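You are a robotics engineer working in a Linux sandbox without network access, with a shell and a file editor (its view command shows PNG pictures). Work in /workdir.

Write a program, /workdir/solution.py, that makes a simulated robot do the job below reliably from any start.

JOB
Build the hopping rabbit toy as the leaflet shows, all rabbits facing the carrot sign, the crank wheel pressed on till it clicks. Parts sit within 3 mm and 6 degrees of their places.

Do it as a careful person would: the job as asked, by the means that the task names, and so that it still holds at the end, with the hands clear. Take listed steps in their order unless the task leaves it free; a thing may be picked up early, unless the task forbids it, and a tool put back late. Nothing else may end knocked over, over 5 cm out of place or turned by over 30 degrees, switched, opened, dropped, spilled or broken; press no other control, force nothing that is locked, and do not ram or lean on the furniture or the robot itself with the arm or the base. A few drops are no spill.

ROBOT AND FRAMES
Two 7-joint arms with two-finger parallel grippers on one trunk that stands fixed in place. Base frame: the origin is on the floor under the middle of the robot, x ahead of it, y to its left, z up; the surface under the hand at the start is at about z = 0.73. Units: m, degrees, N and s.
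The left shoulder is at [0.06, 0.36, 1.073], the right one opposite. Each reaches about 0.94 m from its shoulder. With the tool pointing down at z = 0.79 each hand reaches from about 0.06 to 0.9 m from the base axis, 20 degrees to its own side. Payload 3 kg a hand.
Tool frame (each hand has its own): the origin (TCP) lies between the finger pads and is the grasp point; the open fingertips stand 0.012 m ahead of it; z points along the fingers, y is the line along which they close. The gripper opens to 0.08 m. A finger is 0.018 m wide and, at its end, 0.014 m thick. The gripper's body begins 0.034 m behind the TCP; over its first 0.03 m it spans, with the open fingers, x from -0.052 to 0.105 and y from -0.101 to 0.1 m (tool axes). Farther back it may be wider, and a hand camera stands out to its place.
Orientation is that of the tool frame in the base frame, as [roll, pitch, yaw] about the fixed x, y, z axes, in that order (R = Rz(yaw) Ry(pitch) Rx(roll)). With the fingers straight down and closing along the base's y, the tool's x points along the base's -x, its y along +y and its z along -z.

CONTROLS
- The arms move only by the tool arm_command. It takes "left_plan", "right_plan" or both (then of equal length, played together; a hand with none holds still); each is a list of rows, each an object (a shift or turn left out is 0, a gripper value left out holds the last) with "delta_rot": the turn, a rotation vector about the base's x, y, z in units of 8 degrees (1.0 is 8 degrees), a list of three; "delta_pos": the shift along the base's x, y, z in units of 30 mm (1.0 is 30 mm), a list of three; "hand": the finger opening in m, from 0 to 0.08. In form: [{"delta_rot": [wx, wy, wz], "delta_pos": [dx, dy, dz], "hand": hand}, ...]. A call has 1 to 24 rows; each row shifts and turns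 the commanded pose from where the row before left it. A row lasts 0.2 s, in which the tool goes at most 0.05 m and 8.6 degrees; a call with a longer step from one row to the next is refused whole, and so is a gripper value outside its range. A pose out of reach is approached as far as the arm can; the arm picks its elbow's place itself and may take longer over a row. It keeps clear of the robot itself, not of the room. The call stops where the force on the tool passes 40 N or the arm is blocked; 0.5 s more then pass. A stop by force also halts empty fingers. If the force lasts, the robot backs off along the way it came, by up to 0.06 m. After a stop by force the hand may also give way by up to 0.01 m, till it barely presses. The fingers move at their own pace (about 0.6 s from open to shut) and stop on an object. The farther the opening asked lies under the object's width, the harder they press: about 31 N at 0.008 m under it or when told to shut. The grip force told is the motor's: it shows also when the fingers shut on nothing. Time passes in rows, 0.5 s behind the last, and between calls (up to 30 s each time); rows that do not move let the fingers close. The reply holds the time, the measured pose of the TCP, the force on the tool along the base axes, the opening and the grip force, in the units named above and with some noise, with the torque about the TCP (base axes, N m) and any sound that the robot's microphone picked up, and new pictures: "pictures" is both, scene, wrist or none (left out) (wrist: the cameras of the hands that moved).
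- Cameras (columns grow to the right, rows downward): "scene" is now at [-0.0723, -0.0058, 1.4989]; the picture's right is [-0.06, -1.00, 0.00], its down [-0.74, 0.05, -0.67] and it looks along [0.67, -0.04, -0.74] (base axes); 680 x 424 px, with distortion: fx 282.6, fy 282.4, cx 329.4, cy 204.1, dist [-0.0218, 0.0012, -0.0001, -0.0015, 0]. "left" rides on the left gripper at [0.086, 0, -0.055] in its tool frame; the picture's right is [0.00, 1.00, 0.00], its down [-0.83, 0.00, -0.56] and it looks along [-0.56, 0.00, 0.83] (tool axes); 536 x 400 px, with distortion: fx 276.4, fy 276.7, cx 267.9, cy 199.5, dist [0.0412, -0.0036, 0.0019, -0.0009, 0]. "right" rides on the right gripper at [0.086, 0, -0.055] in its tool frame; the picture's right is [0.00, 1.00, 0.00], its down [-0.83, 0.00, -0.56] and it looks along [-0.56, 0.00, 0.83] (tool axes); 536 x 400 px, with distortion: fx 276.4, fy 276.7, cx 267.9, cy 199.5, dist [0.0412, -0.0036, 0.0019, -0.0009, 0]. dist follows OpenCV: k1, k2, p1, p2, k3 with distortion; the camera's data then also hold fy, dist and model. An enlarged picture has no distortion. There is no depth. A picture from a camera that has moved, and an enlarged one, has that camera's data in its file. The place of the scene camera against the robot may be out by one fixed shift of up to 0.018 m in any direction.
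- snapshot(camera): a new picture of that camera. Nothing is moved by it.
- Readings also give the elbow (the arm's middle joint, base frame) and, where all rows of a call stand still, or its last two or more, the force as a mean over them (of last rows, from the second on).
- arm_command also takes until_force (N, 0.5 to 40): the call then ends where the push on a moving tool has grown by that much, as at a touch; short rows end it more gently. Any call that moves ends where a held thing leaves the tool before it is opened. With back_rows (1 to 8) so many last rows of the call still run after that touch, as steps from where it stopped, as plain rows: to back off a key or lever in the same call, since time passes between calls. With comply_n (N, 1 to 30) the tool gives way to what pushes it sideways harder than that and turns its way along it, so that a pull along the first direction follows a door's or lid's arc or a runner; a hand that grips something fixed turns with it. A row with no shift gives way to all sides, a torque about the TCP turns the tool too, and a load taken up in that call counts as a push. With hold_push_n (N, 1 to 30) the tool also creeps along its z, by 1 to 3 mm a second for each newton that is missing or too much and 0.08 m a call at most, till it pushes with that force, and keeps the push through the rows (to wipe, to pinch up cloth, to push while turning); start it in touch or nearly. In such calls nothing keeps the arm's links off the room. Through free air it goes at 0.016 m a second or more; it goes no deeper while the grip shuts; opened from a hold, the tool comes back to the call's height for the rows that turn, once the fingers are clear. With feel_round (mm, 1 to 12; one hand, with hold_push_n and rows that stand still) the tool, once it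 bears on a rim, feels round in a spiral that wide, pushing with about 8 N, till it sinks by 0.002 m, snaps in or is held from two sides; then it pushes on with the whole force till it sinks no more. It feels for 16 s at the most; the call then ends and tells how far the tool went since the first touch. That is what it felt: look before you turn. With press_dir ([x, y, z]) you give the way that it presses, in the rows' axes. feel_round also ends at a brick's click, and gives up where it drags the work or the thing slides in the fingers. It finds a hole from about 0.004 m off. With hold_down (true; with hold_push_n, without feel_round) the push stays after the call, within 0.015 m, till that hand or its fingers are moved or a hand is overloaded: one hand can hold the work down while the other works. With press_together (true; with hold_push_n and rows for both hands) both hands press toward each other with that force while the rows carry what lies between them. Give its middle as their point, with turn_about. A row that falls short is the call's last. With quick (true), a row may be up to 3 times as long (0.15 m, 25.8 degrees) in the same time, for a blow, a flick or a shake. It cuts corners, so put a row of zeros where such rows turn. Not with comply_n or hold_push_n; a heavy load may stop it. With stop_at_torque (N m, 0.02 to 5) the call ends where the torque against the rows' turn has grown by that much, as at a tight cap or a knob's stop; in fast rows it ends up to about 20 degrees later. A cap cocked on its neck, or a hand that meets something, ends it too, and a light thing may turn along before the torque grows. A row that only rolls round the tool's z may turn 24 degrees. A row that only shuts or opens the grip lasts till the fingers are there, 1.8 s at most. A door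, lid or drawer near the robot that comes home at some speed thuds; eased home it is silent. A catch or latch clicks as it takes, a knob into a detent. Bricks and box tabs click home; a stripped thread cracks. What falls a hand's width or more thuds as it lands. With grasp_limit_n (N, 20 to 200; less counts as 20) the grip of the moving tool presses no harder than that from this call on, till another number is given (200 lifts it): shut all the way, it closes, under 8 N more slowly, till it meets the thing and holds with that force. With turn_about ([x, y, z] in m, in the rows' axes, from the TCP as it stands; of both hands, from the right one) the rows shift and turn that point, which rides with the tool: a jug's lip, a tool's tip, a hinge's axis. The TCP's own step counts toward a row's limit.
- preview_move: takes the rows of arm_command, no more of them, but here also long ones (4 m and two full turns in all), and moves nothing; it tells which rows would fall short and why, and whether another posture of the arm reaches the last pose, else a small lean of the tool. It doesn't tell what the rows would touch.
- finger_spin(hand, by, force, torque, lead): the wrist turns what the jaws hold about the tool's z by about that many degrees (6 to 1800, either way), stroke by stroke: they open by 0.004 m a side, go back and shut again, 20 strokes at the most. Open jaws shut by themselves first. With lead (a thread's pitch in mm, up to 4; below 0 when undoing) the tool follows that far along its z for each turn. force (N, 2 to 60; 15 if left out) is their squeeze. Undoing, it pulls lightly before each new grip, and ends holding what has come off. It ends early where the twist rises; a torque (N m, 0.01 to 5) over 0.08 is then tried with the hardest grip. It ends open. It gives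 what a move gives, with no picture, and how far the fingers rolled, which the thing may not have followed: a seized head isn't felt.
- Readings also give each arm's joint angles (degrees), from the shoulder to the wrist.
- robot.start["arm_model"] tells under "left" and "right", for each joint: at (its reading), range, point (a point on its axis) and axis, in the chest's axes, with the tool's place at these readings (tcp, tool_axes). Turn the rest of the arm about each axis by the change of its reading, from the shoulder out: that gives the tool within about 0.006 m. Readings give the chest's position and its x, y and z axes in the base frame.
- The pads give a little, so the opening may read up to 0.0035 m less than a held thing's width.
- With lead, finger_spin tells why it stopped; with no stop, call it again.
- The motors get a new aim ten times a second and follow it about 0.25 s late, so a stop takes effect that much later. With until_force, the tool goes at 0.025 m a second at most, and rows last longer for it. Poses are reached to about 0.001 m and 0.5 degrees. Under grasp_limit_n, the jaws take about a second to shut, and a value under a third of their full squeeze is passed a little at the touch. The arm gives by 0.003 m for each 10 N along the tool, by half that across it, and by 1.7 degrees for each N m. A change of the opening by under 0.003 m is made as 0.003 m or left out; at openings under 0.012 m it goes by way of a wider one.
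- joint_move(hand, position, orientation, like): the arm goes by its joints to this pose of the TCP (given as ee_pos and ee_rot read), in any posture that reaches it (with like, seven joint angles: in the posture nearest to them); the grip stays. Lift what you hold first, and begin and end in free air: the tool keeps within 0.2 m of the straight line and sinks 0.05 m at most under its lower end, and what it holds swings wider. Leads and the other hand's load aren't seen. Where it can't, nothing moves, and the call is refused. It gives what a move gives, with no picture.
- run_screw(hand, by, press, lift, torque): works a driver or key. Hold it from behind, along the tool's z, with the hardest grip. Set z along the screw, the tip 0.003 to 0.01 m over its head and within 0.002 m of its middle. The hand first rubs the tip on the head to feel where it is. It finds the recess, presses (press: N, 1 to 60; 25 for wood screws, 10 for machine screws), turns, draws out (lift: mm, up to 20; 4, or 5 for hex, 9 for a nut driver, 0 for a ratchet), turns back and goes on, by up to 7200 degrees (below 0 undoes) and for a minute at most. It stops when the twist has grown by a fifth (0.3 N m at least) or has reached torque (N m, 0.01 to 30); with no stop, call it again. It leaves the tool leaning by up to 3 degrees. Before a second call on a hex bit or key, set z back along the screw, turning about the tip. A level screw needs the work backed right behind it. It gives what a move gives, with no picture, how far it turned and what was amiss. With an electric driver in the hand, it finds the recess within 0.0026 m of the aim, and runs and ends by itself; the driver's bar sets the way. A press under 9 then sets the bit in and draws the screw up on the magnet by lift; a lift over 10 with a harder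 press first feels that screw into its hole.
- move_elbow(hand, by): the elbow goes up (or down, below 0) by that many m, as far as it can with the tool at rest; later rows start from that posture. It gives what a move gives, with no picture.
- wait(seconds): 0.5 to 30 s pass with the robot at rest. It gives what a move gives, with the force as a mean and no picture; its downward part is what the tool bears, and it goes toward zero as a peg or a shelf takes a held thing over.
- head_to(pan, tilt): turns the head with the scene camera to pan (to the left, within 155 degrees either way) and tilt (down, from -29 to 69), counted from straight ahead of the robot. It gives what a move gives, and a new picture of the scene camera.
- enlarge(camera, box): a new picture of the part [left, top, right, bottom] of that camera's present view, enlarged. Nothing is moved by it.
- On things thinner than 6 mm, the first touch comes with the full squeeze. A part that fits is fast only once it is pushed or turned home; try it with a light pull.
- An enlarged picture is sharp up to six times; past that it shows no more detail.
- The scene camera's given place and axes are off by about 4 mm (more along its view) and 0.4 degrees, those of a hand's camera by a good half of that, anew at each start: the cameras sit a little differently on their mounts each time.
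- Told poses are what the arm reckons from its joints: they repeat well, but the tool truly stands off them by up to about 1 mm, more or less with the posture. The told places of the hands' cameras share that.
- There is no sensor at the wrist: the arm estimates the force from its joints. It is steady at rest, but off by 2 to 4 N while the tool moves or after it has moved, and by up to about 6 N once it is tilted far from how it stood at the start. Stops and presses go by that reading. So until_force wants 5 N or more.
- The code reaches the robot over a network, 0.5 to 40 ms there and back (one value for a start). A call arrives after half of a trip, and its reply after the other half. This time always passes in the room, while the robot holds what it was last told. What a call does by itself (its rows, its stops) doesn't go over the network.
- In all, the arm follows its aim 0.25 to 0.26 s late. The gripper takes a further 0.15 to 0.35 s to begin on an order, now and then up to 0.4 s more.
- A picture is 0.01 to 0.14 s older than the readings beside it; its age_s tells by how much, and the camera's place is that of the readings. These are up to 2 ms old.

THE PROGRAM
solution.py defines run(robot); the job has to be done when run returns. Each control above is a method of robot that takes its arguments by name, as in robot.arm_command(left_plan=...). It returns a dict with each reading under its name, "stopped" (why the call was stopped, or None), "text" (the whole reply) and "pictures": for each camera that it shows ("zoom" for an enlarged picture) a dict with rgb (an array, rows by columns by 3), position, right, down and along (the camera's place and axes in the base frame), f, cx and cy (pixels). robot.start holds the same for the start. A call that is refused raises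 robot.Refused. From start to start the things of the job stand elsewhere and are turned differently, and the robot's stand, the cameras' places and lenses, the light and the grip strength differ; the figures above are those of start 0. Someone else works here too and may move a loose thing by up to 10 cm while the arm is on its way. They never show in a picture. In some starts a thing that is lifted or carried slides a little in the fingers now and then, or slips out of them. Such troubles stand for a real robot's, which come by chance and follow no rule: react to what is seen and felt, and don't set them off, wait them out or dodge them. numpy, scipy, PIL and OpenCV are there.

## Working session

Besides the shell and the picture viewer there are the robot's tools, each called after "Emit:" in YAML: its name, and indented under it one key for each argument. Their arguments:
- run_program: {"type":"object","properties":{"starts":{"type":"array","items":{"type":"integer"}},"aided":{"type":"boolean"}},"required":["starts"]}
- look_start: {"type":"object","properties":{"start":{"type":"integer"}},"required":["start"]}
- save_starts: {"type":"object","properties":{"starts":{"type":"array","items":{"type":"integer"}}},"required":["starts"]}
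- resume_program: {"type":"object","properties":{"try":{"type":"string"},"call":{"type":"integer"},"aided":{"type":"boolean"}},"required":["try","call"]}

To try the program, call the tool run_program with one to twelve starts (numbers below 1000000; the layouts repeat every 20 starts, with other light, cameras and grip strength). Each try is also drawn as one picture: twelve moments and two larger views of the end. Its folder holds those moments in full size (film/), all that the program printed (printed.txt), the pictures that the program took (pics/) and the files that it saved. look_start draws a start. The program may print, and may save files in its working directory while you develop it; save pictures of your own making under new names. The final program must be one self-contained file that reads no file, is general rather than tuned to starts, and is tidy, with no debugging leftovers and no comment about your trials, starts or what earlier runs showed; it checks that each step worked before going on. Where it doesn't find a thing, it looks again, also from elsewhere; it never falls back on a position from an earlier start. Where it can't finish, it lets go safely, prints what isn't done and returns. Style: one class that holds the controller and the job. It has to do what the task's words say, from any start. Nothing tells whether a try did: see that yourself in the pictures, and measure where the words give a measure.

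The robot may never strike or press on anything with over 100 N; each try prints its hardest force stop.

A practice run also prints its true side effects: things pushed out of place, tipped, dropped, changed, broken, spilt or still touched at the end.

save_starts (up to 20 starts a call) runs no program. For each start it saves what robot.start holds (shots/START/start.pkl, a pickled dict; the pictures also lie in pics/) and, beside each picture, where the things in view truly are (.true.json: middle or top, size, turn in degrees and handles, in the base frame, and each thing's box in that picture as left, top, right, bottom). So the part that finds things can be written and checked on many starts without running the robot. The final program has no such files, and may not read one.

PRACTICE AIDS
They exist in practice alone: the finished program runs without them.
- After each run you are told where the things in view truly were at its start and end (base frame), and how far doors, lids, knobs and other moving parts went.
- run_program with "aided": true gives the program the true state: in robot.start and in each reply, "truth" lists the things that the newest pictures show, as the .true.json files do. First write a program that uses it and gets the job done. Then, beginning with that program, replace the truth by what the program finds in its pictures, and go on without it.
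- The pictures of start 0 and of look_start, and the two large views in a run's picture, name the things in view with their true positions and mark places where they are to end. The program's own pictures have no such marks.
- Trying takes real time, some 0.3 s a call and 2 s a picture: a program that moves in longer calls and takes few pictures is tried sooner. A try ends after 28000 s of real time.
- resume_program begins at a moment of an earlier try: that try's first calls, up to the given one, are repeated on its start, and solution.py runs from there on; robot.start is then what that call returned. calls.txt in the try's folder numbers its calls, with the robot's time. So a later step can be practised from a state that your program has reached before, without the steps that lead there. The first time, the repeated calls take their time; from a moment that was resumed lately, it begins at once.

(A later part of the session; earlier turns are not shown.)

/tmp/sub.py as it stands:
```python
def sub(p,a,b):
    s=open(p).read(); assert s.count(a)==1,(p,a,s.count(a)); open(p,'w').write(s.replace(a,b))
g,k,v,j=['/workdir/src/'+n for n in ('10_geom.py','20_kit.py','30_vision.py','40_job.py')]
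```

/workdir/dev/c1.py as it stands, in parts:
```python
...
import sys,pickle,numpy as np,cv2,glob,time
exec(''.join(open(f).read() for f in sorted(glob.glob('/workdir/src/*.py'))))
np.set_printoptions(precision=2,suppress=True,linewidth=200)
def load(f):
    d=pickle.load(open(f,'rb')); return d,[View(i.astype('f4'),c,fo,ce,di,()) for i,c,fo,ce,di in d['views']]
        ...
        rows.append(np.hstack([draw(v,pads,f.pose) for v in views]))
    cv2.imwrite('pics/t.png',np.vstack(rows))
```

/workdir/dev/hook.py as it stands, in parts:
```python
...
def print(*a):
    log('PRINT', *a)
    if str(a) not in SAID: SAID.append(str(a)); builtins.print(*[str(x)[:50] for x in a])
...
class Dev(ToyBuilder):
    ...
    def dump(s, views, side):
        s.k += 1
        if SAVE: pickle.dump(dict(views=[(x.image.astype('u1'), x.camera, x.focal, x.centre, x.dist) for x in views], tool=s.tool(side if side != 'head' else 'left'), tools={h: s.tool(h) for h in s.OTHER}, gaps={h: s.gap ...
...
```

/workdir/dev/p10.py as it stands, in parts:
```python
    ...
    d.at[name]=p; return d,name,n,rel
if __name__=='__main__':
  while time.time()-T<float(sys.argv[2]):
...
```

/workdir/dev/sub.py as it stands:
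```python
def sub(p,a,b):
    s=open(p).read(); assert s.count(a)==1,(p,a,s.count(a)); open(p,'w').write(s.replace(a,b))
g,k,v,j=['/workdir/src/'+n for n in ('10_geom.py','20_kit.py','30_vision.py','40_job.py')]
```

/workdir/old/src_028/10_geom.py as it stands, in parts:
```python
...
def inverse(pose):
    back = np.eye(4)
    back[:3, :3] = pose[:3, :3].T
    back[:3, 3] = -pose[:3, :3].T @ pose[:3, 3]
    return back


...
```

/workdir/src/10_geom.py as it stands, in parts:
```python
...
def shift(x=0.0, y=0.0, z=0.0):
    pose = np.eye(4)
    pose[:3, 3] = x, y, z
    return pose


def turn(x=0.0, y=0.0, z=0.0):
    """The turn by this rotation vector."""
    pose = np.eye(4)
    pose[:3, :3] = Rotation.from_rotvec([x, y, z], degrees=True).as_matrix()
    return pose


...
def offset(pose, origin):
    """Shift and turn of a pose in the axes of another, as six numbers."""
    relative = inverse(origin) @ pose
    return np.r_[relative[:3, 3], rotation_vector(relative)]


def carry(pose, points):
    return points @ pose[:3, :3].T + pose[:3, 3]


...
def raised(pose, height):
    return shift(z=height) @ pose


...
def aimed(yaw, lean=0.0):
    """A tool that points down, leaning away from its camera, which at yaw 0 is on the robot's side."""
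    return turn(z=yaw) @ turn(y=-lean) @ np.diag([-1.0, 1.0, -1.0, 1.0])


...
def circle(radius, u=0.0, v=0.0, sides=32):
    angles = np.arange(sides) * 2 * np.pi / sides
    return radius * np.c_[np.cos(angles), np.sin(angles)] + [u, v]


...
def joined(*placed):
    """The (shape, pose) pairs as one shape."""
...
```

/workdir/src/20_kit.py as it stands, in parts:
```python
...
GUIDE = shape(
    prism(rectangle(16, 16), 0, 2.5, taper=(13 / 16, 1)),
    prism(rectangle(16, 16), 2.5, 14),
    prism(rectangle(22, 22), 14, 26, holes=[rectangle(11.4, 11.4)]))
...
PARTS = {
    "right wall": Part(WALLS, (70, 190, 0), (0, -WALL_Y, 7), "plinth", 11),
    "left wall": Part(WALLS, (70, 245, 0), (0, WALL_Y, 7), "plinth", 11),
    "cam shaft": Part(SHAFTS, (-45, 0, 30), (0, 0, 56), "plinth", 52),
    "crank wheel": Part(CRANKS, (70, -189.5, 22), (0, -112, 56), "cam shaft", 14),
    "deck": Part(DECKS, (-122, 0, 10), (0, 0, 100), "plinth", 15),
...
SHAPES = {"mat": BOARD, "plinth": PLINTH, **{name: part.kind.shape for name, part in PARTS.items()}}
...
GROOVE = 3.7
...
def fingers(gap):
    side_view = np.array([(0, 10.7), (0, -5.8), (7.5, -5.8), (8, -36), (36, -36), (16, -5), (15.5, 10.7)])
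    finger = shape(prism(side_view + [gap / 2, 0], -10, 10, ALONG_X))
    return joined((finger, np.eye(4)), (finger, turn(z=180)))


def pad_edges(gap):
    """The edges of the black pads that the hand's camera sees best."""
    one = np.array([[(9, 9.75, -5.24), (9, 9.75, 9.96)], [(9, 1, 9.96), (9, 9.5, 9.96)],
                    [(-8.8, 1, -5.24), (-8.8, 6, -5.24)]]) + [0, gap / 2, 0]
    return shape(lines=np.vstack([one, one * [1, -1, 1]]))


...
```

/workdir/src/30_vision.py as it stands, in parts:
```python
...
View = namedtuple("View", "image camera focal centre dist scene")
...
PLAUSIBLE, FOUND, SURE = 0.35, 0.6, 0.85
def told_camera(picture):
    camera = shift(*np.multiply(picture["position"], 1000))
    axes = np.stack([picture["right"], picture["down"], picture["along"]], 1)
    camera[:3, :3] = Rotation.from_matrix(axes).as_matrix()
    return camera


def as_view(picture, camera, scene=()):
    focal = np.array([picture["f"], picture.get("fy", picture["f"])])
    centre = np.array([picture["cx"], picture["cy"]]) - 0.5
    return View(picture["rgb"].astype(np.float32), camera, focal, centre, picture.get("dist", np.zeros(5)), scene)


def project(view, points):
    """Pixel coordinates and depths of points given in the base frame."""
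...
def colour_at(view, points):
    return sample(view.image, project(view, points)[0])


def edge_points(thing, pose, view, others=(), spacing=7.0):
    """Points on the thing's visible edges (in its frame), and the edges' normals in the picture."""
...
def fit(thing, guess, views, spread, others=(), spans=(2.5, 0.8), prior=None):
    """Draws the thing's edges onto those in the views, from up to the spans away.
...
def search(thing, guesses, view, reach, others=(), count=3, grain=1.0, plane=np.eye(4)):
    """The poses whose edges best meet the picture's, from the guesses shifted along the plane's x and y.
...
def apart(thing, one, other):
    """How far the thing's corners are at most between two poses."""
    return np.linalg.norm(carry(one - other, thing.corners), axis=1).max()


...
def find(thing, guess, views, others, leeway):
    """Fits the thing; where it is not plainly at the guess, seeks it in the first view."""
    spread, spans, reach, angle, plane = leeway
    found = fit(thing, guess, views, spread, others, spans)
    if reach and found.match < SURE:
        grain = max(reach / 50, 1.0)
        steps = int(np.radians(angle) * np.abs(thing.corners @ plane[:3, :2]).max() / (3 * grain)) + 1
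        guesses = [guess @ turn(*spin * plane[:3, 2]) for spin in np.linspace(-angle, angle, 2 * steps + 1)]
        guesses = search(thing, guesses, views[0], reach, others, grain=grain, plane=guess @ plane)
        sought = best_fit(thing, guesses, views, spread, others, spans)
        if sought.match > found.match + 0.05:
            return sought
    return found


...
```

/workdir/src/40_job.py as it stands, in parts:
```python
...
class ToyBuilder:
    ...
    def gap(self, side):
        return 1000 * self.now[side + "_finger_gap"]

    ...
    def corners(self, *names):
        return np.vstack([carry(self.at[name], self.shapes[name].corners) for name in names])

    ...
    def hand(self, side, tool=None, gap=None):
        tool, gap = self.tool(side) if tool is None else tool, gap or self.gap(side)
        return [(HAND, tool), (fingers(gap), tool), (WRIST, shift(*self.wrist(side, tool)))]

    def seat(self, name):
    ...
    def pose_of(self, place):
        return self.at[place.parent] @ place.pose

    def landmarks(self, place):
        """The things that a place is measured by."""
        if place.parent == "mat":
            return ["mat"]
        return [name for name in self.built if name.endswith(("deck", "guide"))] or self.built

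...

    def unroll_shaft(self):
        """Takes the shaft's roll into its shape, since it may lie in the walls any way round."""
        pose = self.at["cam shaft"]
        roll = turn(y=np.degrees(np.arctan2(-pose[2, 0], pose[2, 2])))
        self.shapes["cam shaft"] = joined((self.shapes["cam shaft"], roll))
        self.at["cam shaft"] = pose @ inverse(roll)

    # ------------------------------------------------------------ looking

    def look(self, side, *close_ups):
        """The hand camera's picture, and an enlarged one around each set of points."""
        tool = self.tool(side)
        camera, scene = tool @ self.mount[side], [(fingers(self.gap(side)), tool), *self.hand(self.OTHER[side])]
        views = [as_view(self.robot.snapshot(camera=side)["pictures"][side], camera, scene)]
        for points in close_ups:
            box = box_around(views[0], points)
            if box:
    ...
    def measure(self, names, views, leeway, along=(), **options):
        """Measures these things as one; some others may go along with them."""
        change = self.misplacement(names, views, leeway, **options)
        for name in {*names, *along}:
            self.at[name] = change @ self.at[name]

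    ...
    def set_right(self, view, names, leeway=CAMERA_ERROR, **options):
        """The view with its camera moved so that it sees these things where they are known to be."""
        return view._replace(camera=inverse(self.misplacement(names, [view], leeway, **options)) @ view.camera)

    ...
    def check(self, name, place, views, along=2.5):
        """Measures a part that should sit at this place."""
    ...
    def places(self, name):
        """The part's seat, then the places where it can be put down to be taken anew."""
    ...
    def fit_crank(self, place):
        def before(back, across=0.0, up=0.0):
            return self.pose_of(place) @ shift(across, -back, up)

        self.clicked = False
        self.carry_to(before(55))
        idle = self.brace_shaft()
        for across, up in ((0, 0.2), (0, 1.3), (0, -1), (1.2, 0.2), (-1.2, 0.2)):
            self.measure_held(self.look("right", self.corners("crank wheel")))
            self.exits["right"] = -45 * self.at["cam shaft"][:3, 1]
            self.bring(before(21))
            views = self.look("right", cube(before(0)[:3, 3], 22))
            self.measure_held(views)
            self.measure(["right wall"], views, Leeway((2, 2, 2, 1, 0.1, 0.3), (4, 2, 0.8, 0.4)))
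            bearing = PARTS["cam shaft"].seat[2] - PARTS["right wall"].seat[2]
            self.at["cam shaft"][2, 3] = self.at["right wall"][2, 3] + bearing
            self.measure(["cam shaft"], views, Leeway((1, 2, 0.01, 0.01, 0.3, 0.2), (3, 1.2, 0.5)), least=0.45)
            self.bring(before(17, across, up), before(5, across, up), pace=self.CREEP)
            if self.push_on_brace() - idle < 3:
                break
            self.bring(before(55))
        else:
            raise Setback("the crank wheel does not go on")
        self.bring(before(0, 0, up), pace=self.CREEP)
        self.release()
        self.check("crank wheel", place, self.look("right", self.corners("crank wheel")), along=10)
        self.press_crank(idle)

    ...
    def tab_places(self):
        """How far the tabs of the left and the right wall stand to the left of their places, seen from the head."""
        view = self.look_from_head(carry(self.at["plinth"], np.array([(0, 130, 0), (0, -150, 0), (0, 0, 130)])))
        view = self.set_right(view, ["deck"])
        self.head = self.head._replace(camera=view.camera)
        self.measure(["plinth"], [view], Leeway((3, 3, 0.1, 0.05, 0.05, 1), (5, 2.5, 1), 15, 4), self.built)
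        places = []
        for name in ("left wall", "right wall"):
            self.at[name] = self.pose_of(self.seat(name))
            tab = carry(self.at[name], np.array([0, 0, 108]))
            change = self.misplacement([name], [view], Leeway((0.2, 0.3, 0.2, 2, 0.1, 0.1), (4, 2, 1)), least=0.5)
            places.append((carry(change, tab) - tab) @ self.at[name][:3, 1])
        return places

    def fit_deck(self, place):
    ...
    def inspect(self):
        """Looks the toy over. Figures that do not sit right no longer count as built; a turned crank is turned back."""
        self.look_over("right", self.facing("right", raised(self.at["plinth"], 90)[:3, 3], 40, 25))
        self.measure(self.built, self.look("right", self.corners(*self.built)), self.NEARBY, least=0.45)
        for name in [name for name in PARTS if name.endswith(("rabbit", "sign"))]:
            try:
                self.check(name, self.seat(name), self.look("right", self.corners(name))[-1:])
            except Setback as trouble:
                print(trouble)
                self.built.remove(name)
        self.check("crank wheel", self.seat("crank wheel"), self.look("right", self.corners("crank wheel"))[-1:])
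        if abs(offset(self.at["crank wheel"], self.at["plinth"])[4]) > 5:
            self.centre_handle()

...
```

```bash
cd /workdir && cat > dev/g1.py <<'EOF'
# offline: held guide of 054_start124
import sys,pickle,numpy as np,cv2,glob,time,json
exec(''.join(open(f).read() for f in sorted(glob.glob('/workdir/src/*.py'))))
np.set_printoptions(precision=2,suppress=True,linewidth=200)
R='runs/054_start124/pics/'
def pic(n):
    f=glob.glob(R+'%03d_*.png'%n)[0]; d=json.load(open(f[:-3]+'json')); d['rgb']=cv2.imread(f)[...,::-1]; return d
def draw(view,thing,pose,others=()):
    im=np.clip(view.image[...,::-1]*1.6,0,255).astype('u1').copy(); pts,n=edge_points(thing,pose,view,others)
    if len(pts):
        for a in project(view,carry(pose,pts))[0]: cv2.circle(im,(int(a[0]*16),int(a[1]*16)),18,(255,255,0),-1,cv2.LINE_AA,4)
    return cv2.resize(im,(536,400))
told=np.eye(4); told[:3,3]=86,0,-55
told[:3,:3]=Rotation.from_matrix(np.array([(0,1,0),(-.829,0,-.559),(-.559,0,.829)]).T).as_matrix()
def calib():
    tool=told_camera(pic(6))@inverse(told); gap=80; pads=pad_edges(gap)
    views=[as_view(pic(n),tool@told) for n in (6,7,8)]
    guesses = [shift(*way * views[0].camera[:3, 2]) @ tool for way in range(-16, 17, 2)]
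    guesses = search(pads, guesses, views[0], 10, count=6, grain=0.3, plane=views[0].camera)
    black = np.array([(9, sign * (gap / 2 + 7.5), z) for sign in (1, -1) for z in (-2, 2, 6)])
    fits = [fit(pads, guess, views, (4, 4, 4, 0.25, 0.25, 0.25), spans=(1.5, 0.6, 0.25), prior=tool) for guess in guesses]
    found = max(fits, key=lambda each: each.match - colour_at(views[0], carry(each.pose, black)).mean() / 200)
    print('calib',found.match,offset(found.pose,tool))
    return inverse(found.pose)@views[0].camera
mount=calib()
def setup(n,gap=20.5):
    tool=told_camera(pic(n))@inverse(told)
    views=[as_view(pic(k),tool@mount,[(fingers(gap),tool)]) for k in (n,n+1)]
    hold=shift(0,0,24)@aimed(0,0)@shift(z=-GROOVE)
    return tool,views,tool@inverse(hold)
if __name__=='__main__':
    panes=[]
    for n in (239,262,274):
        tool,views,part=setup(n)
        thing=joined((GUIDE,inverse(tool)@part))
        L=ToyBuilder.IN_FINGERS
        f=fit(thing,tool,views,L.spread,(),L.spans); print(n,'fit',offset(f.pose,tool),f.match)
        g=find(thing,tool,views,(),L); print(n,'find',offset(g.pose,tool),g.match)
        best=max((fit(thing,tool@shift(x,0,z)@turn(y=a),views,L.spread,(),L.spans) for x in (-4,0,4) for z in (0,4,8) for a in (-20,-10,0,10,20)),key=lambda e:e.match)
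        print(n,'best',offset(best.pose,tool),best.match)
        panes.append(np.hstack([draw(views[1],thing,p) for p in (tool,g.pose,best.pose)]))
    cv2.imwrite('pics/t.png',np.vstack(panes))
EOF
python dev/g1.py
```

```text
calib 0.9230769230769231 [ 2.12 -0.51 -4.56 -0.24  0.03  0.05]
239 fit [-0.24 -0.07 -0.24 -0.14  0.24 -0.04] 0.8133971291866029
239 find [-0.24 -0.07 -0.24 -0.14  0.24 -0.04] 0.8133971291866029
239 best [-0.33 -0.07 -0.17 -0.12  0.24 -0.02] 0.8160377358490566
262 fit [ 0.45 -0.06  0.2  -0.09 -0.8  -0.03] 0.31
262 find [-39.39   0.08   5.16  -0.09 -34.31   0.05] 0.453125
262 best [ 0.18 -0.05  4.41 -0.09  0.8   0.  ] 0.7412935323383084
274 fit [ 0.14 -0.06  0.66 -0.09  0.44 -0.03] 0.28217821782178215
274 find [-40.26   0.02   3.71  -0.09 -35.19   0.11] 0.515625
274 best [-0.1  -0.04  4.67 -0.07  0.95 -0.03] 0.7718446601941747
```

View /workdir/pics/t.png

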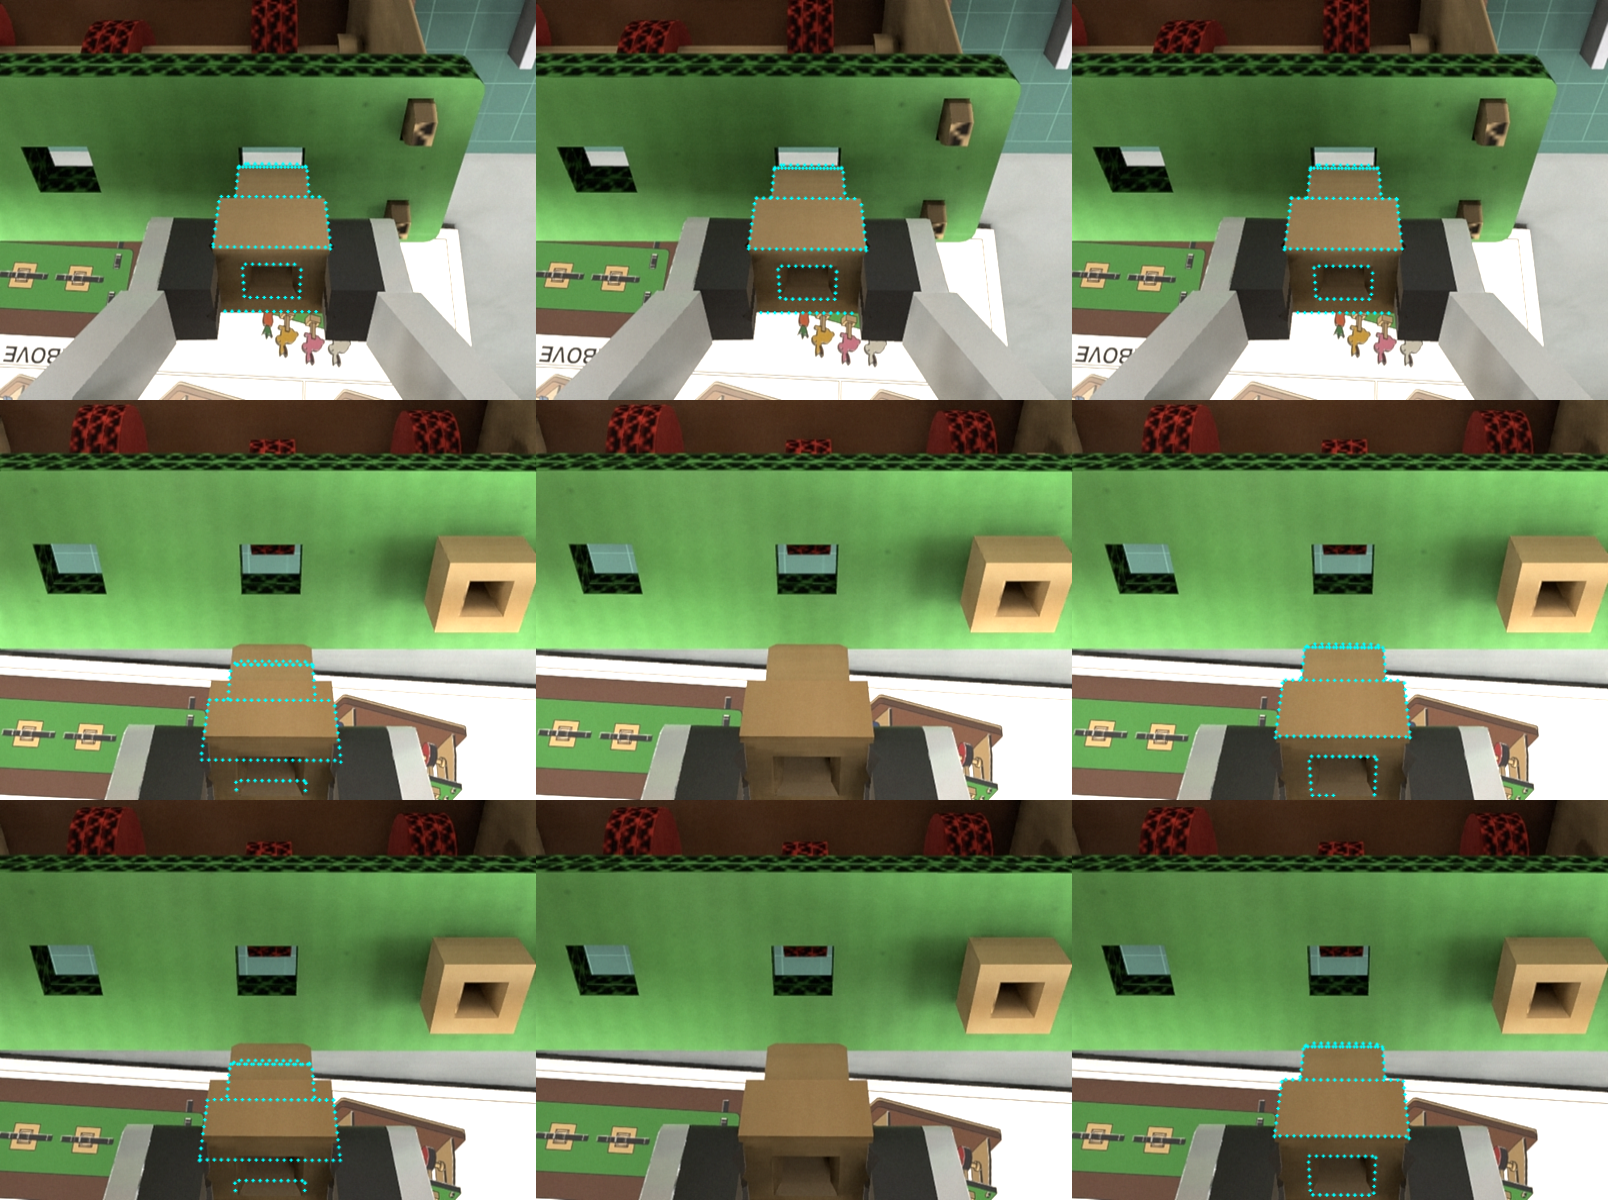

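```bash
cd /workdir && cat > /tmp/e1.py <<'EOF'
exec(open('dev/sub.py').read())
sub(v,'''    """Fits the thing; where it is not plainly at the guess, seeks it in the first view."""
    spread, spans, reach, angle, plane = leeway
    found = fit(thing, guess, views, spread, others, spans)
    if reach and found.match < SURE:
        grain = max(reach / 50, 1.0)
''','''    """Fits the thing; where it is not plainly at the guess, seeks it in the first view, nearby and farther off."""
    spread, spans, _, _, plane = leeway
    found = fit(thing, guess, views, spread, others, spans)
    for reach, angle in np.outer((0.25, 1), (leeway.reach, leeway.angle)):
        if reach < 5 or found.match >= SURE:
            continue
        grain = max(reach / 50, 1.0)
''')
sub(v,'''        if sought.match > found.match + 0.05:
            return sought
''','''        if sought.match > found.match + 0.05:
            found = sought
''')
sub(j,'''            bearing = PARTS["cam shaft"].seat[2] - PARTS["right wall"].seat[2]
            self.at["cam shaft"][2, 3] = self.at["right wall"][2, 3] + bearing
''','''            self.bed_shaft()
''')
sub(j,'''    # ------------------------------------------------------------ looking
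''','''    def bed_shaft(self):
        """Takes the shaft's height from that of the right wall, in which it lies."""
        bearing = PARTS["cam shaft"].seat[2] - PARTS["right wall"].seat[2]
        self.at["cam shaft"][2, 3] = self.at["right wall"][2, 3] + bearing

    # ------------------------------------------------------------ looking
''')
sub(j,'''            places.append((carry(change, tab) - tab) @ self.at[name][:3, 1])
''','''            places.append((carry(change, tab) - tab) @ self.at[name][:3, 1])
        self.bed_shaft()
''')
sub(j,'''        """Looks the toy over. Figures that do not sit right no longer count as built; a turned crank is turned back."""
''','''        """Looks the toy over. Parts that do not sit right no longer count as built; a turned crank is turned back."""
''')
sub(j,'''name.endswith(("rabbit", "sign"))]:''','''name.endswith(("wheel", "rabbit", "sign"))]:''')
sub(j,'''        self.check("crank wheel", self.seat("crank wheel"), self.look("right", self.corners("crank wheel"))[-1:])
        if abs(offset(self.at["crank wheel"], self.at["plinth"])[4]) > 5:
''','''        if "crank wheel" in self.built and abs(offset(self.at["crank wheel"], self.at["plinth"])[4]) > 5:
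''')
EOF
python /tmp/e1.py && diff -r old/src_054 src; python dev/g1.py; awk 'length>120' src/*.py
```

```text
diff -r old/src_054/30_vision.py src/30_vision.py
215,216c215,216
<     """Fits the thing; where it is not plainly at the guess, seeks it in the first view."""
<     spread, spans, reach, angle, plane = leeway
---
>     """Fits the thing; where it is not plainly at the guess, seeks it in the first view, nearby and farther off."""
>     spread, spans, _, _, plane = leeway
218c218,220
<     if reach and found.match < SURE:
---
>     for reach, angle in np.outer((0.25, 1), (leeway.reach, leeway.angle)):
>         if reach < 5 or found.match >= SURE:
>             continue
225c227
<             return sought
---
>             found = sought
diff -r old/src_054/40_job.py src/40_job.py
257a258,262
>     def bed_shaft(self):
>         """Takes the shaft's height from that of the right wall, in which it lies."""
>         bearing = PARTS["cam shaft"].seat[2] - PARTS["right wall"].seat[2]
>         self.at["cam shaft"][2, 3] = self.at["right wall"][2, 3] + bearing
> 
791,792c796
<             bearing = PARTS["cam shaft"].seat[2] - PARTS["right wall"].seat[2]
<             self.at["cam shaft"][2, 3] = self.at["right wall"][2, 3] + bearing
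---
>             self.bed_shaft()
857a862
>         self.bed_shaft()
939c944
<         """Looks the toy over. Figures that do not sit right no longer count as built; a turned crank is turned back."""
---
>         """Looks the toy over. Parts that do not sit right no longer count as built; a turned crank is turned back."""
942c947
<         for name in [name for name in PARTS if name.endswith(("rabbit", "sign"))]:
---
>         for name in [name for name in PARTS if name.endswith(("wheel", "rabbit", "sign"))]:
948,949c953
<         self.check("crank wheel", self.seat("crank wheel"), self.look("right", self.corners("crank wheel"))[-1:])
<         if abs(offset(self.at["crank wheel"], self.at["plinth"])[4]) > 5:
---
>         if "crank wheel" in self.built and abs(offset(self.at["crank wheel"], self.at["plinth"])[4]) > 5:
calib 0.9230769230769231 [ 2.12 -0.51 -4.56 -0.24  0.03  0.05]
239 fit [-0.24 -0.07 -0.24 -0.14  0.24 -0.04] 0.8133971291866029
239 find [-0.24 -0.07 -0.24 -0.14  0.24 -0.04] 0.8133971291866029
239 best [-0.33 -0.07 -0.17 -0.12  0.24 -0.02] 0.8160377358490566
262 fit [ 0.45 -0.06  0.2  -0.09 -0.8  -0.03] 0.31
262 find [ 0.2  -0.05  4.4  -0.09  0.7  -0.01] 0.7286432160804021
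262 best [ 0.18 -0.05  4.41 -0.09  0.8   0.  ] 0.7412935323383084
274 fit [ 0.14 -0.06  0.66 -0.09  0.44 -0.03] 0.28217821782178215
274 find [ 0.2  -0.04  4.41 -0.07  0.7  -0.07] 0.7733990147783252
274 best [-0.1  -0.04  4.67 -0.07  0.95 -0.03] 0.7718446601941747
```

```bash
cd /workdir && cat dev/hook.py; cat dev/lg; cat src/10_geom.py | head -60
```

```text
# ================================================================ DEV HOOKS
import pickle, os, json, glob, time, traceback, builtins
np.set_printoptions(precision=2, suppress=True, linewidth=200)
LOG = open('log.txt', 'w')
def log(*a):
    builtins.print(*a, file=LOG, flush=True)
SAID = []
def print(*a):
    log('PRINT', *a)
    if str(a) not in SAID: SAID.append(str(a)); builtins.print(*[str(x)[:50] for x in a])
class Counting:
    def __init__(s, r): s.r = r; s.n = 0; s.start = r.start; s.Refused = r.Refused; s.truth = r.start.get('truth'); s.clock = 0
    def __getattr__(s, k):
        f = getattr(s.r, k)
        def g(**kw):
            s.n += 1; r = f(**kw)
            if r.get('truth'): s.truth = r['truth']
            s.clock = r.get('clock', s.clock)
            extra = [l for l in r['text'].split('\n') if l.strip() and l.split(':')[0] not in r and 'picture' not in l and 'truth' not in l]
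            if k == 'preview_move': log('   preview', r['text'][:150].replace('\n', ' | '))
            elif r.get('stopped') or extra or r.get('heard'): log('   !! call', s.n, k, r.get('stopped'), r.get('heard'), [e[:160] for e in extra])
            return r
        return g
def draw_items(view, items, others):
    im = np.clip(view.image[..., ::-1], 0, 255).astype('u1').copy()
    for t, p in items:
        pts, n = edge_points(t, p, view, others)
        if not len(pts): continue
        q, _ = project(view, carry(p, pts)); pl, st = edges_near(view, q, n, 3); ok = ((abs(pl) < 1.2) & (st > 0)).any(1)
        for a, o in zip(q, ok): cv2.circle(im, (int(a[0] * 16), int(a[1] * 16)), 14, (255, 255, 0) if o else (255, 0, 255), -1, cv2.LINE_AA, 4)
    return cv2.resize(im, (536, 400)) if im.shape[1] > 600 else cv2.resize(im[::-1, ::-1], (536, 400))
_find, LAST = find, [None]
def find(thing, guess, views, others, leeway):
    LAST[0] = F = _find(thing, guess, views, others, leeway); LAST[1:] = [(thing, others)]; return F
class Dev(ToyBuilder):
    k = 0; fired = ()
    def dump(s, views, side):
        s.k += 1
        if SAVE: pickle.dump(dict(views=[(x.image.astype('u1'), x.camera, x.focal, x.centre, x.dist) for x in views], tool=s.tool(side if side != 'head' else 'left'), tools={h: s.tool(h) for h in s.OTHER}, gaps={h: s.gap(h) for h in s.OTHER}, gap=s.gap(side if side != 'head' else 'left'), side=side, at=dict(s.at), hold=s.hold and tuple(s.hold), built=list(s.built), truth=s.robot.truth), open('v%03d.pkl' % s.k, 'wb'))
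    def look(s, side, *c):
        s.last = v = super().look(side, *c); s.dump(v, side); return v
    def look_from_head(s, *a, **kw):
        x = super().look_from_head(*a, **kw); s.dump([x], 'head'); return x
    def tab_places(s):
        r = super().tab_places(); log('  tabs', np.array(r)); return r
    def peck(s, *a):
        s.fault('peck'); r = super().peck(*a); log(' PECK', s.hold.name, r); return r
    def squeeze_hands(s, w):
        super().squeeze_hands(w); log('  squeeze', w, s.now['left_force'], s.now['right_force'])
    def true_miss(s, name, pose):
        c = s.shapes[name].corners; c = carry(pose, c); mid = (c.min(0) + c.max(0)) / 2
        d = [mid - np.array(t['centre']) * 1000 for t in s.robot.truth or [] if name.split()[-1] in t['name'].split() and 'centre' in t]
        return min(d, key=np.linalg.norm).round(1) if d else None
    def misplacement(s, names, views, leeway, frame=None, **kw):
        fr = s.at[names[0]] if frame is None else frame; who = sys._getframe(1).f_code.co_name
        if who == 'measure': who = sys._getframe(2).f_code.co_name
        try: return super().misplacement(names, views, leeway, frame, **kw)
        finally:
            F, (th, others) = LAST; new = F.pose @ inverse(fr) @ s.at[names[0]]
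            log('  v%03d c%d' % (s.k, s.robot.n), who, names[0], '+%d' % (len(names) - 1), 'moved', offset(F.pose, fr) if who == 'set_right' else offset(new, s.at[names[0]]), 'match %.2f' % F.match, 'true', None if who == 'set_right' else s.true_miss(names[0], new))
            if SAVE: cv2.imwrite('m%03d_%s_%s.jpg' % (s.k, who[-5:], names[0].replace(' ', '_')), np.hstack([draw_items(v, [(th, F.pose)], others) for v in views]))
    def calibrate(s, side):
        m = s.mount[side]; super().calibrate(side); log('calib', side, offset(s.mount[side], m))
    def play(s, plans, **kw):
        try: return super().play(plans, **kw)
        finally:
            for side in plans:
                t = s.tool(side); rel = 'seat %s' % offset(s.at[s.hold.name], s.pose_of(s.seat(s.hold.name))) if s.holds(side) else 'at %s' % t[:3, 3].round()
                log('  move c%d t%.0f' % (s.robot.n, s.robot.clock), side[0], 'err', (t - s.goal[side])[:3, 3].round(1), 'F', s.now[side + '_force'], 'gap %.1f' % s.gap(side), rel, 'q', np.round(s.now[side + '_joint angles']).astype(int))
    def plan(s, name):
        t = time.time(); h, p = super().plan(name); a, b = s.at[name] @ h.tool @ aimed(0), s.pose_of(p) @ h.tool @ aimed(0)
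        log(' PLAN', name, h.side, 'w', h.width, 'tcp', h.tool[:3, 3].round(1), 'lean/yaw %.0f %.0f -> %.0f %.0f' % (tilt(a), heading(a), tilt(b), heading(b)), 'to', p.parent, p.pose[:3, 3].round(), '%.1fs' % (time.time() - t)); return h, p
    def fault(s, stage):
        """FAULTS: {(part, stage): ('drop', share) | ('slide', dx, dz, turn)}"""
        key = (s.hold.name, stage) if s.hold else None
        if key in FAULTS and key not in s.fired:
            s.fired = (*s.fired, key); f = FAULTS[key]; side = s.hold.side
            if f[0] == 'drop':
                if len(f) > 1: s.move(side, shift(*f[1]) @ s.tool(side) @ turn(*(f[2] if len(f) > 2 else (0, 0, 0))))
                log('FAULT', key, f); s.robot.arm_command(**{side + '_plan': [{'hand': min(0.08, s.hold.width / 1000 + 0.025)}, {}, {}]}); s.robot.arm_command(**{side + '_plan': [{'hand': 0}, {}]})
    def carry_to(s, pose):
        s.leave(s.hold.side); s.fault('lift'); key = (s.hold.name, 'way'); side = s.hold.side
        if key in FAULTS and key not in s.fired:
            s.make_room(side); rows = s.rows(side, s.way(side, s.tool(side), pose @ s.hold.tool), s.FAST); c = np.cumsum([np.linalg.norm(r['delta_pos']) for r in rows]); k = max(1, int(np.searchsorted(c, c[-1] * FAULTS[key][1])))
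            s.fired = (*s.fired, key); log('FAULT', key, FAULTS[key], k, len(rows))
            rows[k - 1] = {**rows[k - 1], 'hand': min(0.08, s.hold.width / 1000 + 0.02)}; s.play({side: rows + [{}] * 3 + [{'hand': 0}] + [{}] * 4})
        super().carry_to(pose); s.fault('hover')
    def drag_aside(s, name):
        t = time.time(); p = s.at[name]; super().drag_aside(name); log(' PUSH', name, (s.at[name] - p)[:3, 3], '%.0fs' % (time.time() - t))
    def locate(s, name):
        s.rounds = 0; super().locate(name)
    def sightings(s, name, side, likely):
        s.rounds += 1
        if s.rounds > ROUNDS: raise Failure('dev: enough')
        t = time.time(); k = s.k + 1; r = super().sightings(name, side, likely)
        log('  SIGHT v%03d' % k, name, side, '%.1fs' % (time.time() - t), *["%s%s" % (carry(inverse(s.at['mat']), x.spot).round(), '*' * len(x.guesses)) for x in r])
        if SAVE and r: cv2.imwrite('m%03d_odd_%s.jpg' % (k, name.replace(' ', '_')), (127 + 127 * r[0].odd.image).astype('u1'))
        return r
    def close_up(s, *a):
        s.over = super().close_up(*a); return s.over
    def confirm(s, name, sighting):
        t = time.time(); F = super().confirm(name, sighting)
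        if F.pose is None: log('  CONFIRM none'); return F
        log('  CONFIRM v%03d' % s.k, name, '%.1fs' % (time.time() - t), 'match %.2f' % F.match, offset(F.pose, s.at['mat']), 'true', s.true_miss(name, F.pose))
        if SAVE: cv2.imwrite('m%03d_confi_%s.jpg' % (s.k, name.replace(' ', '_')), np.hstack([draw_items(v, [(s.shapes[name], F.pose)], s.around(name)) for v in (sighting.close_up, s.over)]))
        return F
    def unwind(s, side, limit):
        q = s.now[side + '_joint angles']; super().unwind(side, limit)
        if abs(q[2]) > limit: log('UNWIND', side, limit, np.round(q), np.round(s.now[side + '_joint angles']))
    def pick(s, hold):
        key = (hold.name, 'grip')
        if key in FAULTS and key not in s.fired:
            s.fired = (*s.fired, key); dx, dz, a = FAULTS[key][1:]; log('FAULT', key, FAULTS[key])
            super().pick(hold._replace(tool=hold.tool @ shift(dx, 0, dz) @ turn(y=a))); s.hold = hold
        else: super().pick(hold)
    def save_state(s):
        plain = lambda v: {k: plain(x) for k, x in v.items()} if isinstance(v, dict) else (type(v).__name__, [plain(x) for x in v]) if hasattr(v, '_fields') else [plain(x) for x in v] if isinstance(v, list) else ('tuple', [plain(x) for x in v]) if isinstance(v, tuple) else v
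        d = {k: v for k, v in s.__dict__.items() if k not in ('robot', 'now', 'find_kit', 'last', 'over', 'random')}; d['head'] = s.head._replace(scene=())
        pickle.dump(plain(d), open('state_%d.pkl' % s.robot.n, 'wb'))
    def recover(s, name, place, failures):
        log('== RECOVER', name, failures, 'call', s.robot.n); s.save_state(); return super().recover(name, place, failures)
    def inspect(s):
        log('== INSPECT call', s.robot.n); s.save_state(); super().inspect(); log('crank roll', offset(s.at['crank wheel'], s.at['plinth'])[4])
    def mount_part(s, name, *a):
        log('== %s call %d t %.0f' % (name, s.robot.n, s.robot.clock)); s.save_state()
        if name == STOP: raise SystemExit
        super().mount_part(name, *a)
def unplain(v):
    if isinstance(v, dict): return {k: unplain(x) for k, x in v.items()}
    if isinstance(v, list): return [unplain(x) for x in v]
    if isinstance(v, tuple): return tuple(unplain(x) for x in v[1]) if v[0] == 'tuple' else globals()[v[0]](*[unplain(x) for x in v[1]])
    return v
def run(robot):
    global FAULTS
    r = Counting(robot)
    if RESUME:
        d = Dev.__new__(Dev); d.__dict__.update(unplain(pickle.load(open(RESUME, 'rb')))); d.robot = r; d.random = np.random.default_rng(0); d.now = robot.wait(seconds=0.5); d.find_kit = lambda: None
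        r.n = int(RESUME.split('_')[-1][:-4]) + 1
    else: d = Dev(r)
    if callable(FAULTS): FAULTS = FAULTS(np.random.default_rng(int(robot.start['pictures']['scene']['rgb'].sum()))); log('FAULTS', FAULTS)
    try: MAIN(d)
    except SystemExit: pass
    except Exception as e:
        log(traceback.format_exc()); builtins.print('ENDED', repr(e))
    builtins.print('built', len(d.built), 'calls', r.n, 'clock', r.clock)
import sys
ROUNDS = 4
SAVE, STOP, RESUME, FAULTS, MAIN = True, None, None, {}, lambda d: d.run()
#!/bin/bash
grep -v '^  File\|^    \|^Traceback' /workdir/runs/$1/log.txt | sed 's/  */ /g; s/\[ /[/g; s/ \]/]/g' | cut -c1-${2:-170}
"""Builds the hopping rabbit toy.

Every part is known by its shape. Its pose is found by fitting the shape's edges to
the cameras' pictures, in its holder, in the fingers and on the toy.

Lengths are in mm and angles in degrees. A pose is a 4 x 4 matrix. The axes of the mat,
the toy and each upright part are: x away from the reader, y to the left, z up.
"""
from collections import namedtuple
from contextlib import suppress
from functools import cache
from itertools import islice, product

import cv2
import numpy as np
from numpy.linalg import inv as inverse
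from scipy.ndimage import gaussian_filter1d
from scipy.spatial.transform import Rotation


# ---------------------------------------------------------------- poses

def shift(x=0.0, y=0.0, z=0.0):
    pose = np.eye(4)
    pose[:3, 3] = x, y, z
    return pose


def turn(x=0.0, y=0.0, z=0.0):
    """The turn by this rotation vector."""
    pose = np.eye(4)
    pose[:3, :3] = Rotation.from_rotvec([x, y, z], degrees=True).as_matrix()
    return pose


def spun(count):
    """So many even turns about z."""
    return [turn(z=360 * index / count) for index in range(count)]


def step(six):
    return shift(*six[:3]) @ turn(*six[3:])


def rotation_vector(matrix):
    return Rotation.from_matrix(matrix[:3, :3]).as_rotvec(degrees=True)


def offset(pose, origin):
    """Shift and turn of a pose in the axes of another, as six numbers."""
    relative = inverse(origin) @ pose
    return np.r_[relative[:3, 3], rotation_vector(relative)]


def carry(pose, points):
    return points @ pose[:3, :3].T + pose[:3, 3]


def unit(vectors):
    return vectors / np.maximum(np.linalg.norm(vectors, axis=-1, keepdims=True), 1e-9)
```

```bash
cd /workdir && cat > dev/g2.py <<'EOF'
# offline: in-hand search from wrong priors. g2.py SRC RUN...
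import sys,pickle,numpy as np,cv2,glob,time,re,collections
exec(''.join(open(f).read() for f in sorted(glob.glob(sys.argv[1]+'/*.py'))))
from multiprocessing import Pool
cv2.setNumThreads(1)
np.set_printoptions(precision=1,suppress=True,linewidth=200)
def load(run,k):
    d=pickle.load(open('runs/%s/v%03d.pkl'%(run,k),'rb'))
    b=ToyBuilder.__new__(ToyBuilder); b.at=d['at']; b.shapes=dict(SHAPES); b.built=d['built']
    b.shoulder={'left':np.array([60,360,1073.]),'right':np.array([60,-360,1073.])}
    b.tool=lambda s:d['tools'][s]; b.gap=lambda s:d['gaps'][s]
    side=d['side']; scene=[(fingers(b.gap(side)),b.tool(side)),*b.hand(b.OTHER[side])]
    return d,b,[View(i.astype('f4'),c,fo,ce,di,scene) for i,c,fo,ce,di in d['views']]
def job(a):
    run,k,name,watch=a
    d,b,views=load(run,k)
    side=d['hold'][1]
    if watch:
        place=b.seat(name); mouth=raised(b.pose_of(place),place.depth)[:3,3]
        views=[b.set_right(views[-1],b.landmarks(place),frame=shift(*mouth),least=0)]+load(run,k-1)[2]
    tool=b.tool(side)
    try: b.measure([name],views,b.IN_FINGERS,frame=tool)
    except Setback: return name,[]
    true=b.at[name]; rng=np.random.default_rng(k); out=[]
    for t in range(6):
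        r=rng.uniform(2,14); phi=rng.normal()*0.7; ang=rng.normal()*(0,4,12)[t%3]
        slide=shift(r*np.sin(phi),0,r*np.cos(phi))@turn(y=ang)
        b.at[name]=tool@inverse(slide)@inverse(tool)@true
        try:
            b.measure([name],views,b.IN_FINGERS,frame=tool); e=apart(SHAPES[name],b.at[name],true)
            res='ok' if e<1.5 else 'near' if e<4 else 'WRONG'
        except Setback: res='miss'; e=0
        out.append((res,run,k,round(r,1),round(ang),round(e,1)))
    return name,out
if __name__=='__main__':
    jobs=[]
    for run in sys.argv[2:]:
        seen=set(); L=open('runs/%s/log.txt'%run).read()
        for m in re.finditer(r'v(\d+) c\d+ measure_held (.*?) \+0',L):
            k,name=int(m[1]),m[2]
            if name in seen: continue
            seen.add(name); jobs.append((run,k,name,bool(re.search(r'v%s c\d+ set_right'%m[1],L))))
    t=time.time(); C=collections.defaultdict(collections.Counter); bad=[]
    for name,out in Pool(4).imap_unordered(job,jobs):
        for o in out:
            C[name.split()[-1]][o[0]]+=1
            if o[0]!='ok': bad.append((name,*o))
    for n,c in C.items(): print(n,dict(c))
    print('%.0fs'%(time.time()-t)); pickle.dump(bad,open('/tmp/bad.pkl','wb'))
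EOF
nproc; ls -d runs/*/ | while read r; do n=$(ls $r | grep -c '^v.*pkl'); [ $n -gt 100 ] && echo -n "$(basename $r):$n "; done; echo; export OMP_NUM_THREADS=1; R="055_start116 055_start124"; python dev/g2.py old/src_054 $R; python dev/g2.py src $R
```

```text
2
027_start7:101 028_start28:101 033_start0:119 033_start12:135 033_start15:119 033_start27:121 033_start30:131 036_start11:144 036_start12:265 036_start22:218 040_start0:191 040_start2:242 040_start4:233 041_start22:112 041_start41:120 041_start43:118 041_start44:128 041_start45:112 041_start46:112 041_start51:116 041_start52:124 042_start0:118 042_start1:159 042_start4:148 042_start5:111 045_start200:932 045_start206:993 046_start203:274 047_start213:212 047_start218:275 051_start201:232 055_start116:112 055_start124:112 
wheel {'ok': 12}
wall {'ok': 24}
guide {'near': 4, 'ok': 14, 'miss': 15, 'WRONG': 3}
shaft {'ok': 12}
deck {'ok': 11, 'miss': 1}
rabbit {'ok': 36}
sign {'ok': 9, 'miss': 3}
116s
wall {'ok': 24}
wheel {'ok': 12}
deck {'ok': 12}
guide {'ok': 33, 'near': 2, 'miss': 1}
rabbit {'ok': 36}
sign {'ok': 11, 'miss': 1}
shaft {'ok': 12}
89s
```

```bash
cd /workdir && export OMP_NUM_THREADS=1; sed -i 's/Pool(4)/Pool(2)/' dev/g2.py; R="041_start22 041_start41 041_start43 041_start44 041_start45 041_start46 041_start51 041_start52"; timeout 560 python dev/g2.py src $R; python -c "
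import pickle
for b in sorted(pickle.load(open('/tmp/bad.pkl','rb'))): print(*b)"
```

```text
wall {'ok': 95, 'near': 1}
wheel {'ok': 48}
deck {'ok': 48}
shaft {'ok': 48}
guide {'ok': 121, 'near': 11, 'miss': 5, 'WRONG': 7}
rabbit {'ok': 144}
sign {'ok': 42, 'WRONG': 3, 'near': 3}
286s
carrot sign WRONG 041_start41 108 12.3 0 15.5
carrot sign WRONG 041_start44 112 13.6 -4 49.8
carrot sign WRONG 041_start52 112 10.7 0 52.0
carrot sign near 041_start44 112 2.2 9 1.8
carrot sign near 041_start44 112 10.7 0 2.6
carrot sign near 041_start52 112 13.6 -4 3.3
left guide WRONG 041_start22 51 13.9 3 4.4
left guide WRONG 041_start41 59 3.2 -10 4.1
left guide WRONG 041_start46 51 4.7 -4 8.4
left guide miss 041_start44 63 13.9 0 0
left guide near 041_start22 51 11.7 -4 2.0
left guide near 041_start41 59 9.1 0 2.1
left guide near 041_start44 63 8.7 0 1.8
left guide near 041_start45 51 13.3 0 2.4
left guide near 041_start52 63 13.9 0 2.2
middle guide WRONG 041_start43 63 8.1 -4 8.6
middle guide WRONG 041_start43 63 8.7 0 9.6
middle guide miss 041_start22 57 13.4 -4 0
middle guide miss 041_start41 65 3.7 -15 0
middle guide miss 041_start41 65 7.8 -16 0
middle guide near 041_start22 57 6.0 0 2.9
middle guide near 041_start43 63 4.2 -1 2.5
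middle guide near 041_start52 69 10.1 0 1.9
middle guide near 041_start52 69 13.5 -1 2.0
right guide WRONG 041_start22 63 13.9 0 4.1
right guide WRONG 041_start44 75 13.1 22 21.4
right guide miss 041_start52 75 13.9 -11 0
right guide near 041_start41 71 5.0 0 2.9
right guide near 041_start45 63 4.2 -1 2.5
right wall near 041_start41 9 7.2 0 2.0
```

```bash
cd /workdir && export OMP_NUM_THREADS=1; sed -i "s/            if name in seen: continue/            if name in seen or not re.search(__import__('os').environ.get('ONLY','.'),name): continue/" dev/g2.py
R="041_start22 041_start41 041_start43 041_start44 041_start45 041_start46 041_start51 041_start52"
mkvar(){ rm -rf /tmp/v$1; cp -r src /tmp/v$1; python - <<EOF
f='/tmp/v$1/30_vision.py'; s=open(f).read()
$2
open(f,'w').write(s)
EOF
}
mkvar A "s=s.replace('            found = sought','            found = fit(thing, sought.pose, views, spread, others, spans)')"
mkvar B "s=s.replace('reach, others, grain=grain, plane=guess @ plane)','reach, others, 6, grain, guess @ plane)')"
mkvar C "s=s.replace('grain = max(reach / 50, 1.0)','grain = max(reach / 50, 0.5)')"
for v in A B C; do echo $v; ONLY='guide|sign' python dev/g2.py /tmp/v$v $R; done
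```

```text
A
guide {'ok': 127, 'near': 8, 'miss': 5, 'WRONG': 4}
sign {'ok': 45, 'WRONG': 3}
78s
B
guide {'ok': 129, 'near': 9, 'miss': 3, 'WRONG': 3}
sign {'ok': 44, 'near': 4}
113s
C
guide {'near': 6, 'ok': 136, 'WRONG': 1, 'miss': 1}
sign {'ok': 48}
118s
```

```bash
cd /workdir && export OMP_NUM_THREADS=1
R="041_start22 041_start41 041_start43 041_start44 041_start45 041_start46 041_start51 041_start52"
mkvar(){ rm -rf /tmp/v$1; cp -r src /tmp/v$1; python - <<EOF
f='/tmp/v$1/30_vision.py'; s=open(f).read()
$2
open(f,'w').write(s)
EOF
}
mkvar D "s=s.replace('grain = max(reach / 50, 1.0)','grain = max(reach / 50, 0.5)').replace('            found = sought','            found = fit(thing, sought.pose, views, spread, others, spans)')"
mkvar E "s=s.replace('grain = max(reach / 50, 1.0)','grain = 0.5 if reach < 12 else max(reach / 50, 1.0)')"
for v in D E; do echo $v; ONLY='guide|sign' python dev/g2.py /tmp/v$v $R;  python -c "
import pickle
for b in sorted(pickle.load(open('/tmp/bad.pkl','rb'))): print(*b)"; done
```

```text
D
guide {'ok': 138, 'near': 4, 'WRONG': 1, 'miss': 1}
sign {'ok': 48}
121s
left guide near 041_start52 63 13.9 0 1.7
middle guide near 041_start43 63 4.2 -1 2.5
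right guide WRONG 041_start44 75 13.1 22 21.4
right guide miss 041_start46 63 13.9 0 0
right guide near 041_start41 71 5.0 0 2.7
right guide near 041_start45 63 4.2 -1 2.5
E
guide {'ok': 134, 'near': 7, 'miss': 2, 'WRONG': 1}
sign {'ok': 47, 'WRONG': 1}
87s
carrot sign WRONG 041_start52 112 11.9 -4 5.2
left guide miss 041_start44 63 6.4 15 0
left guide miss 041_start45 51 13.9 3 0
left guide near 041_start52 63 13.9 0 2.2
middle guide near 041_start41 65 3.7 -15 1.8
middle guide near 041_start41 65 7.8 -16 3.2
middle guide near 041_start43 63 4.2 -1 2.5
right guide WRONG 041_start44 75 13.1 22 21.4
right guide near 041_start41 71 5.0 0 3.3
right guide near 041_start45 63 4.2 -1 2.5
right guide near 041_start52 75 13.9 -11 3.1
```

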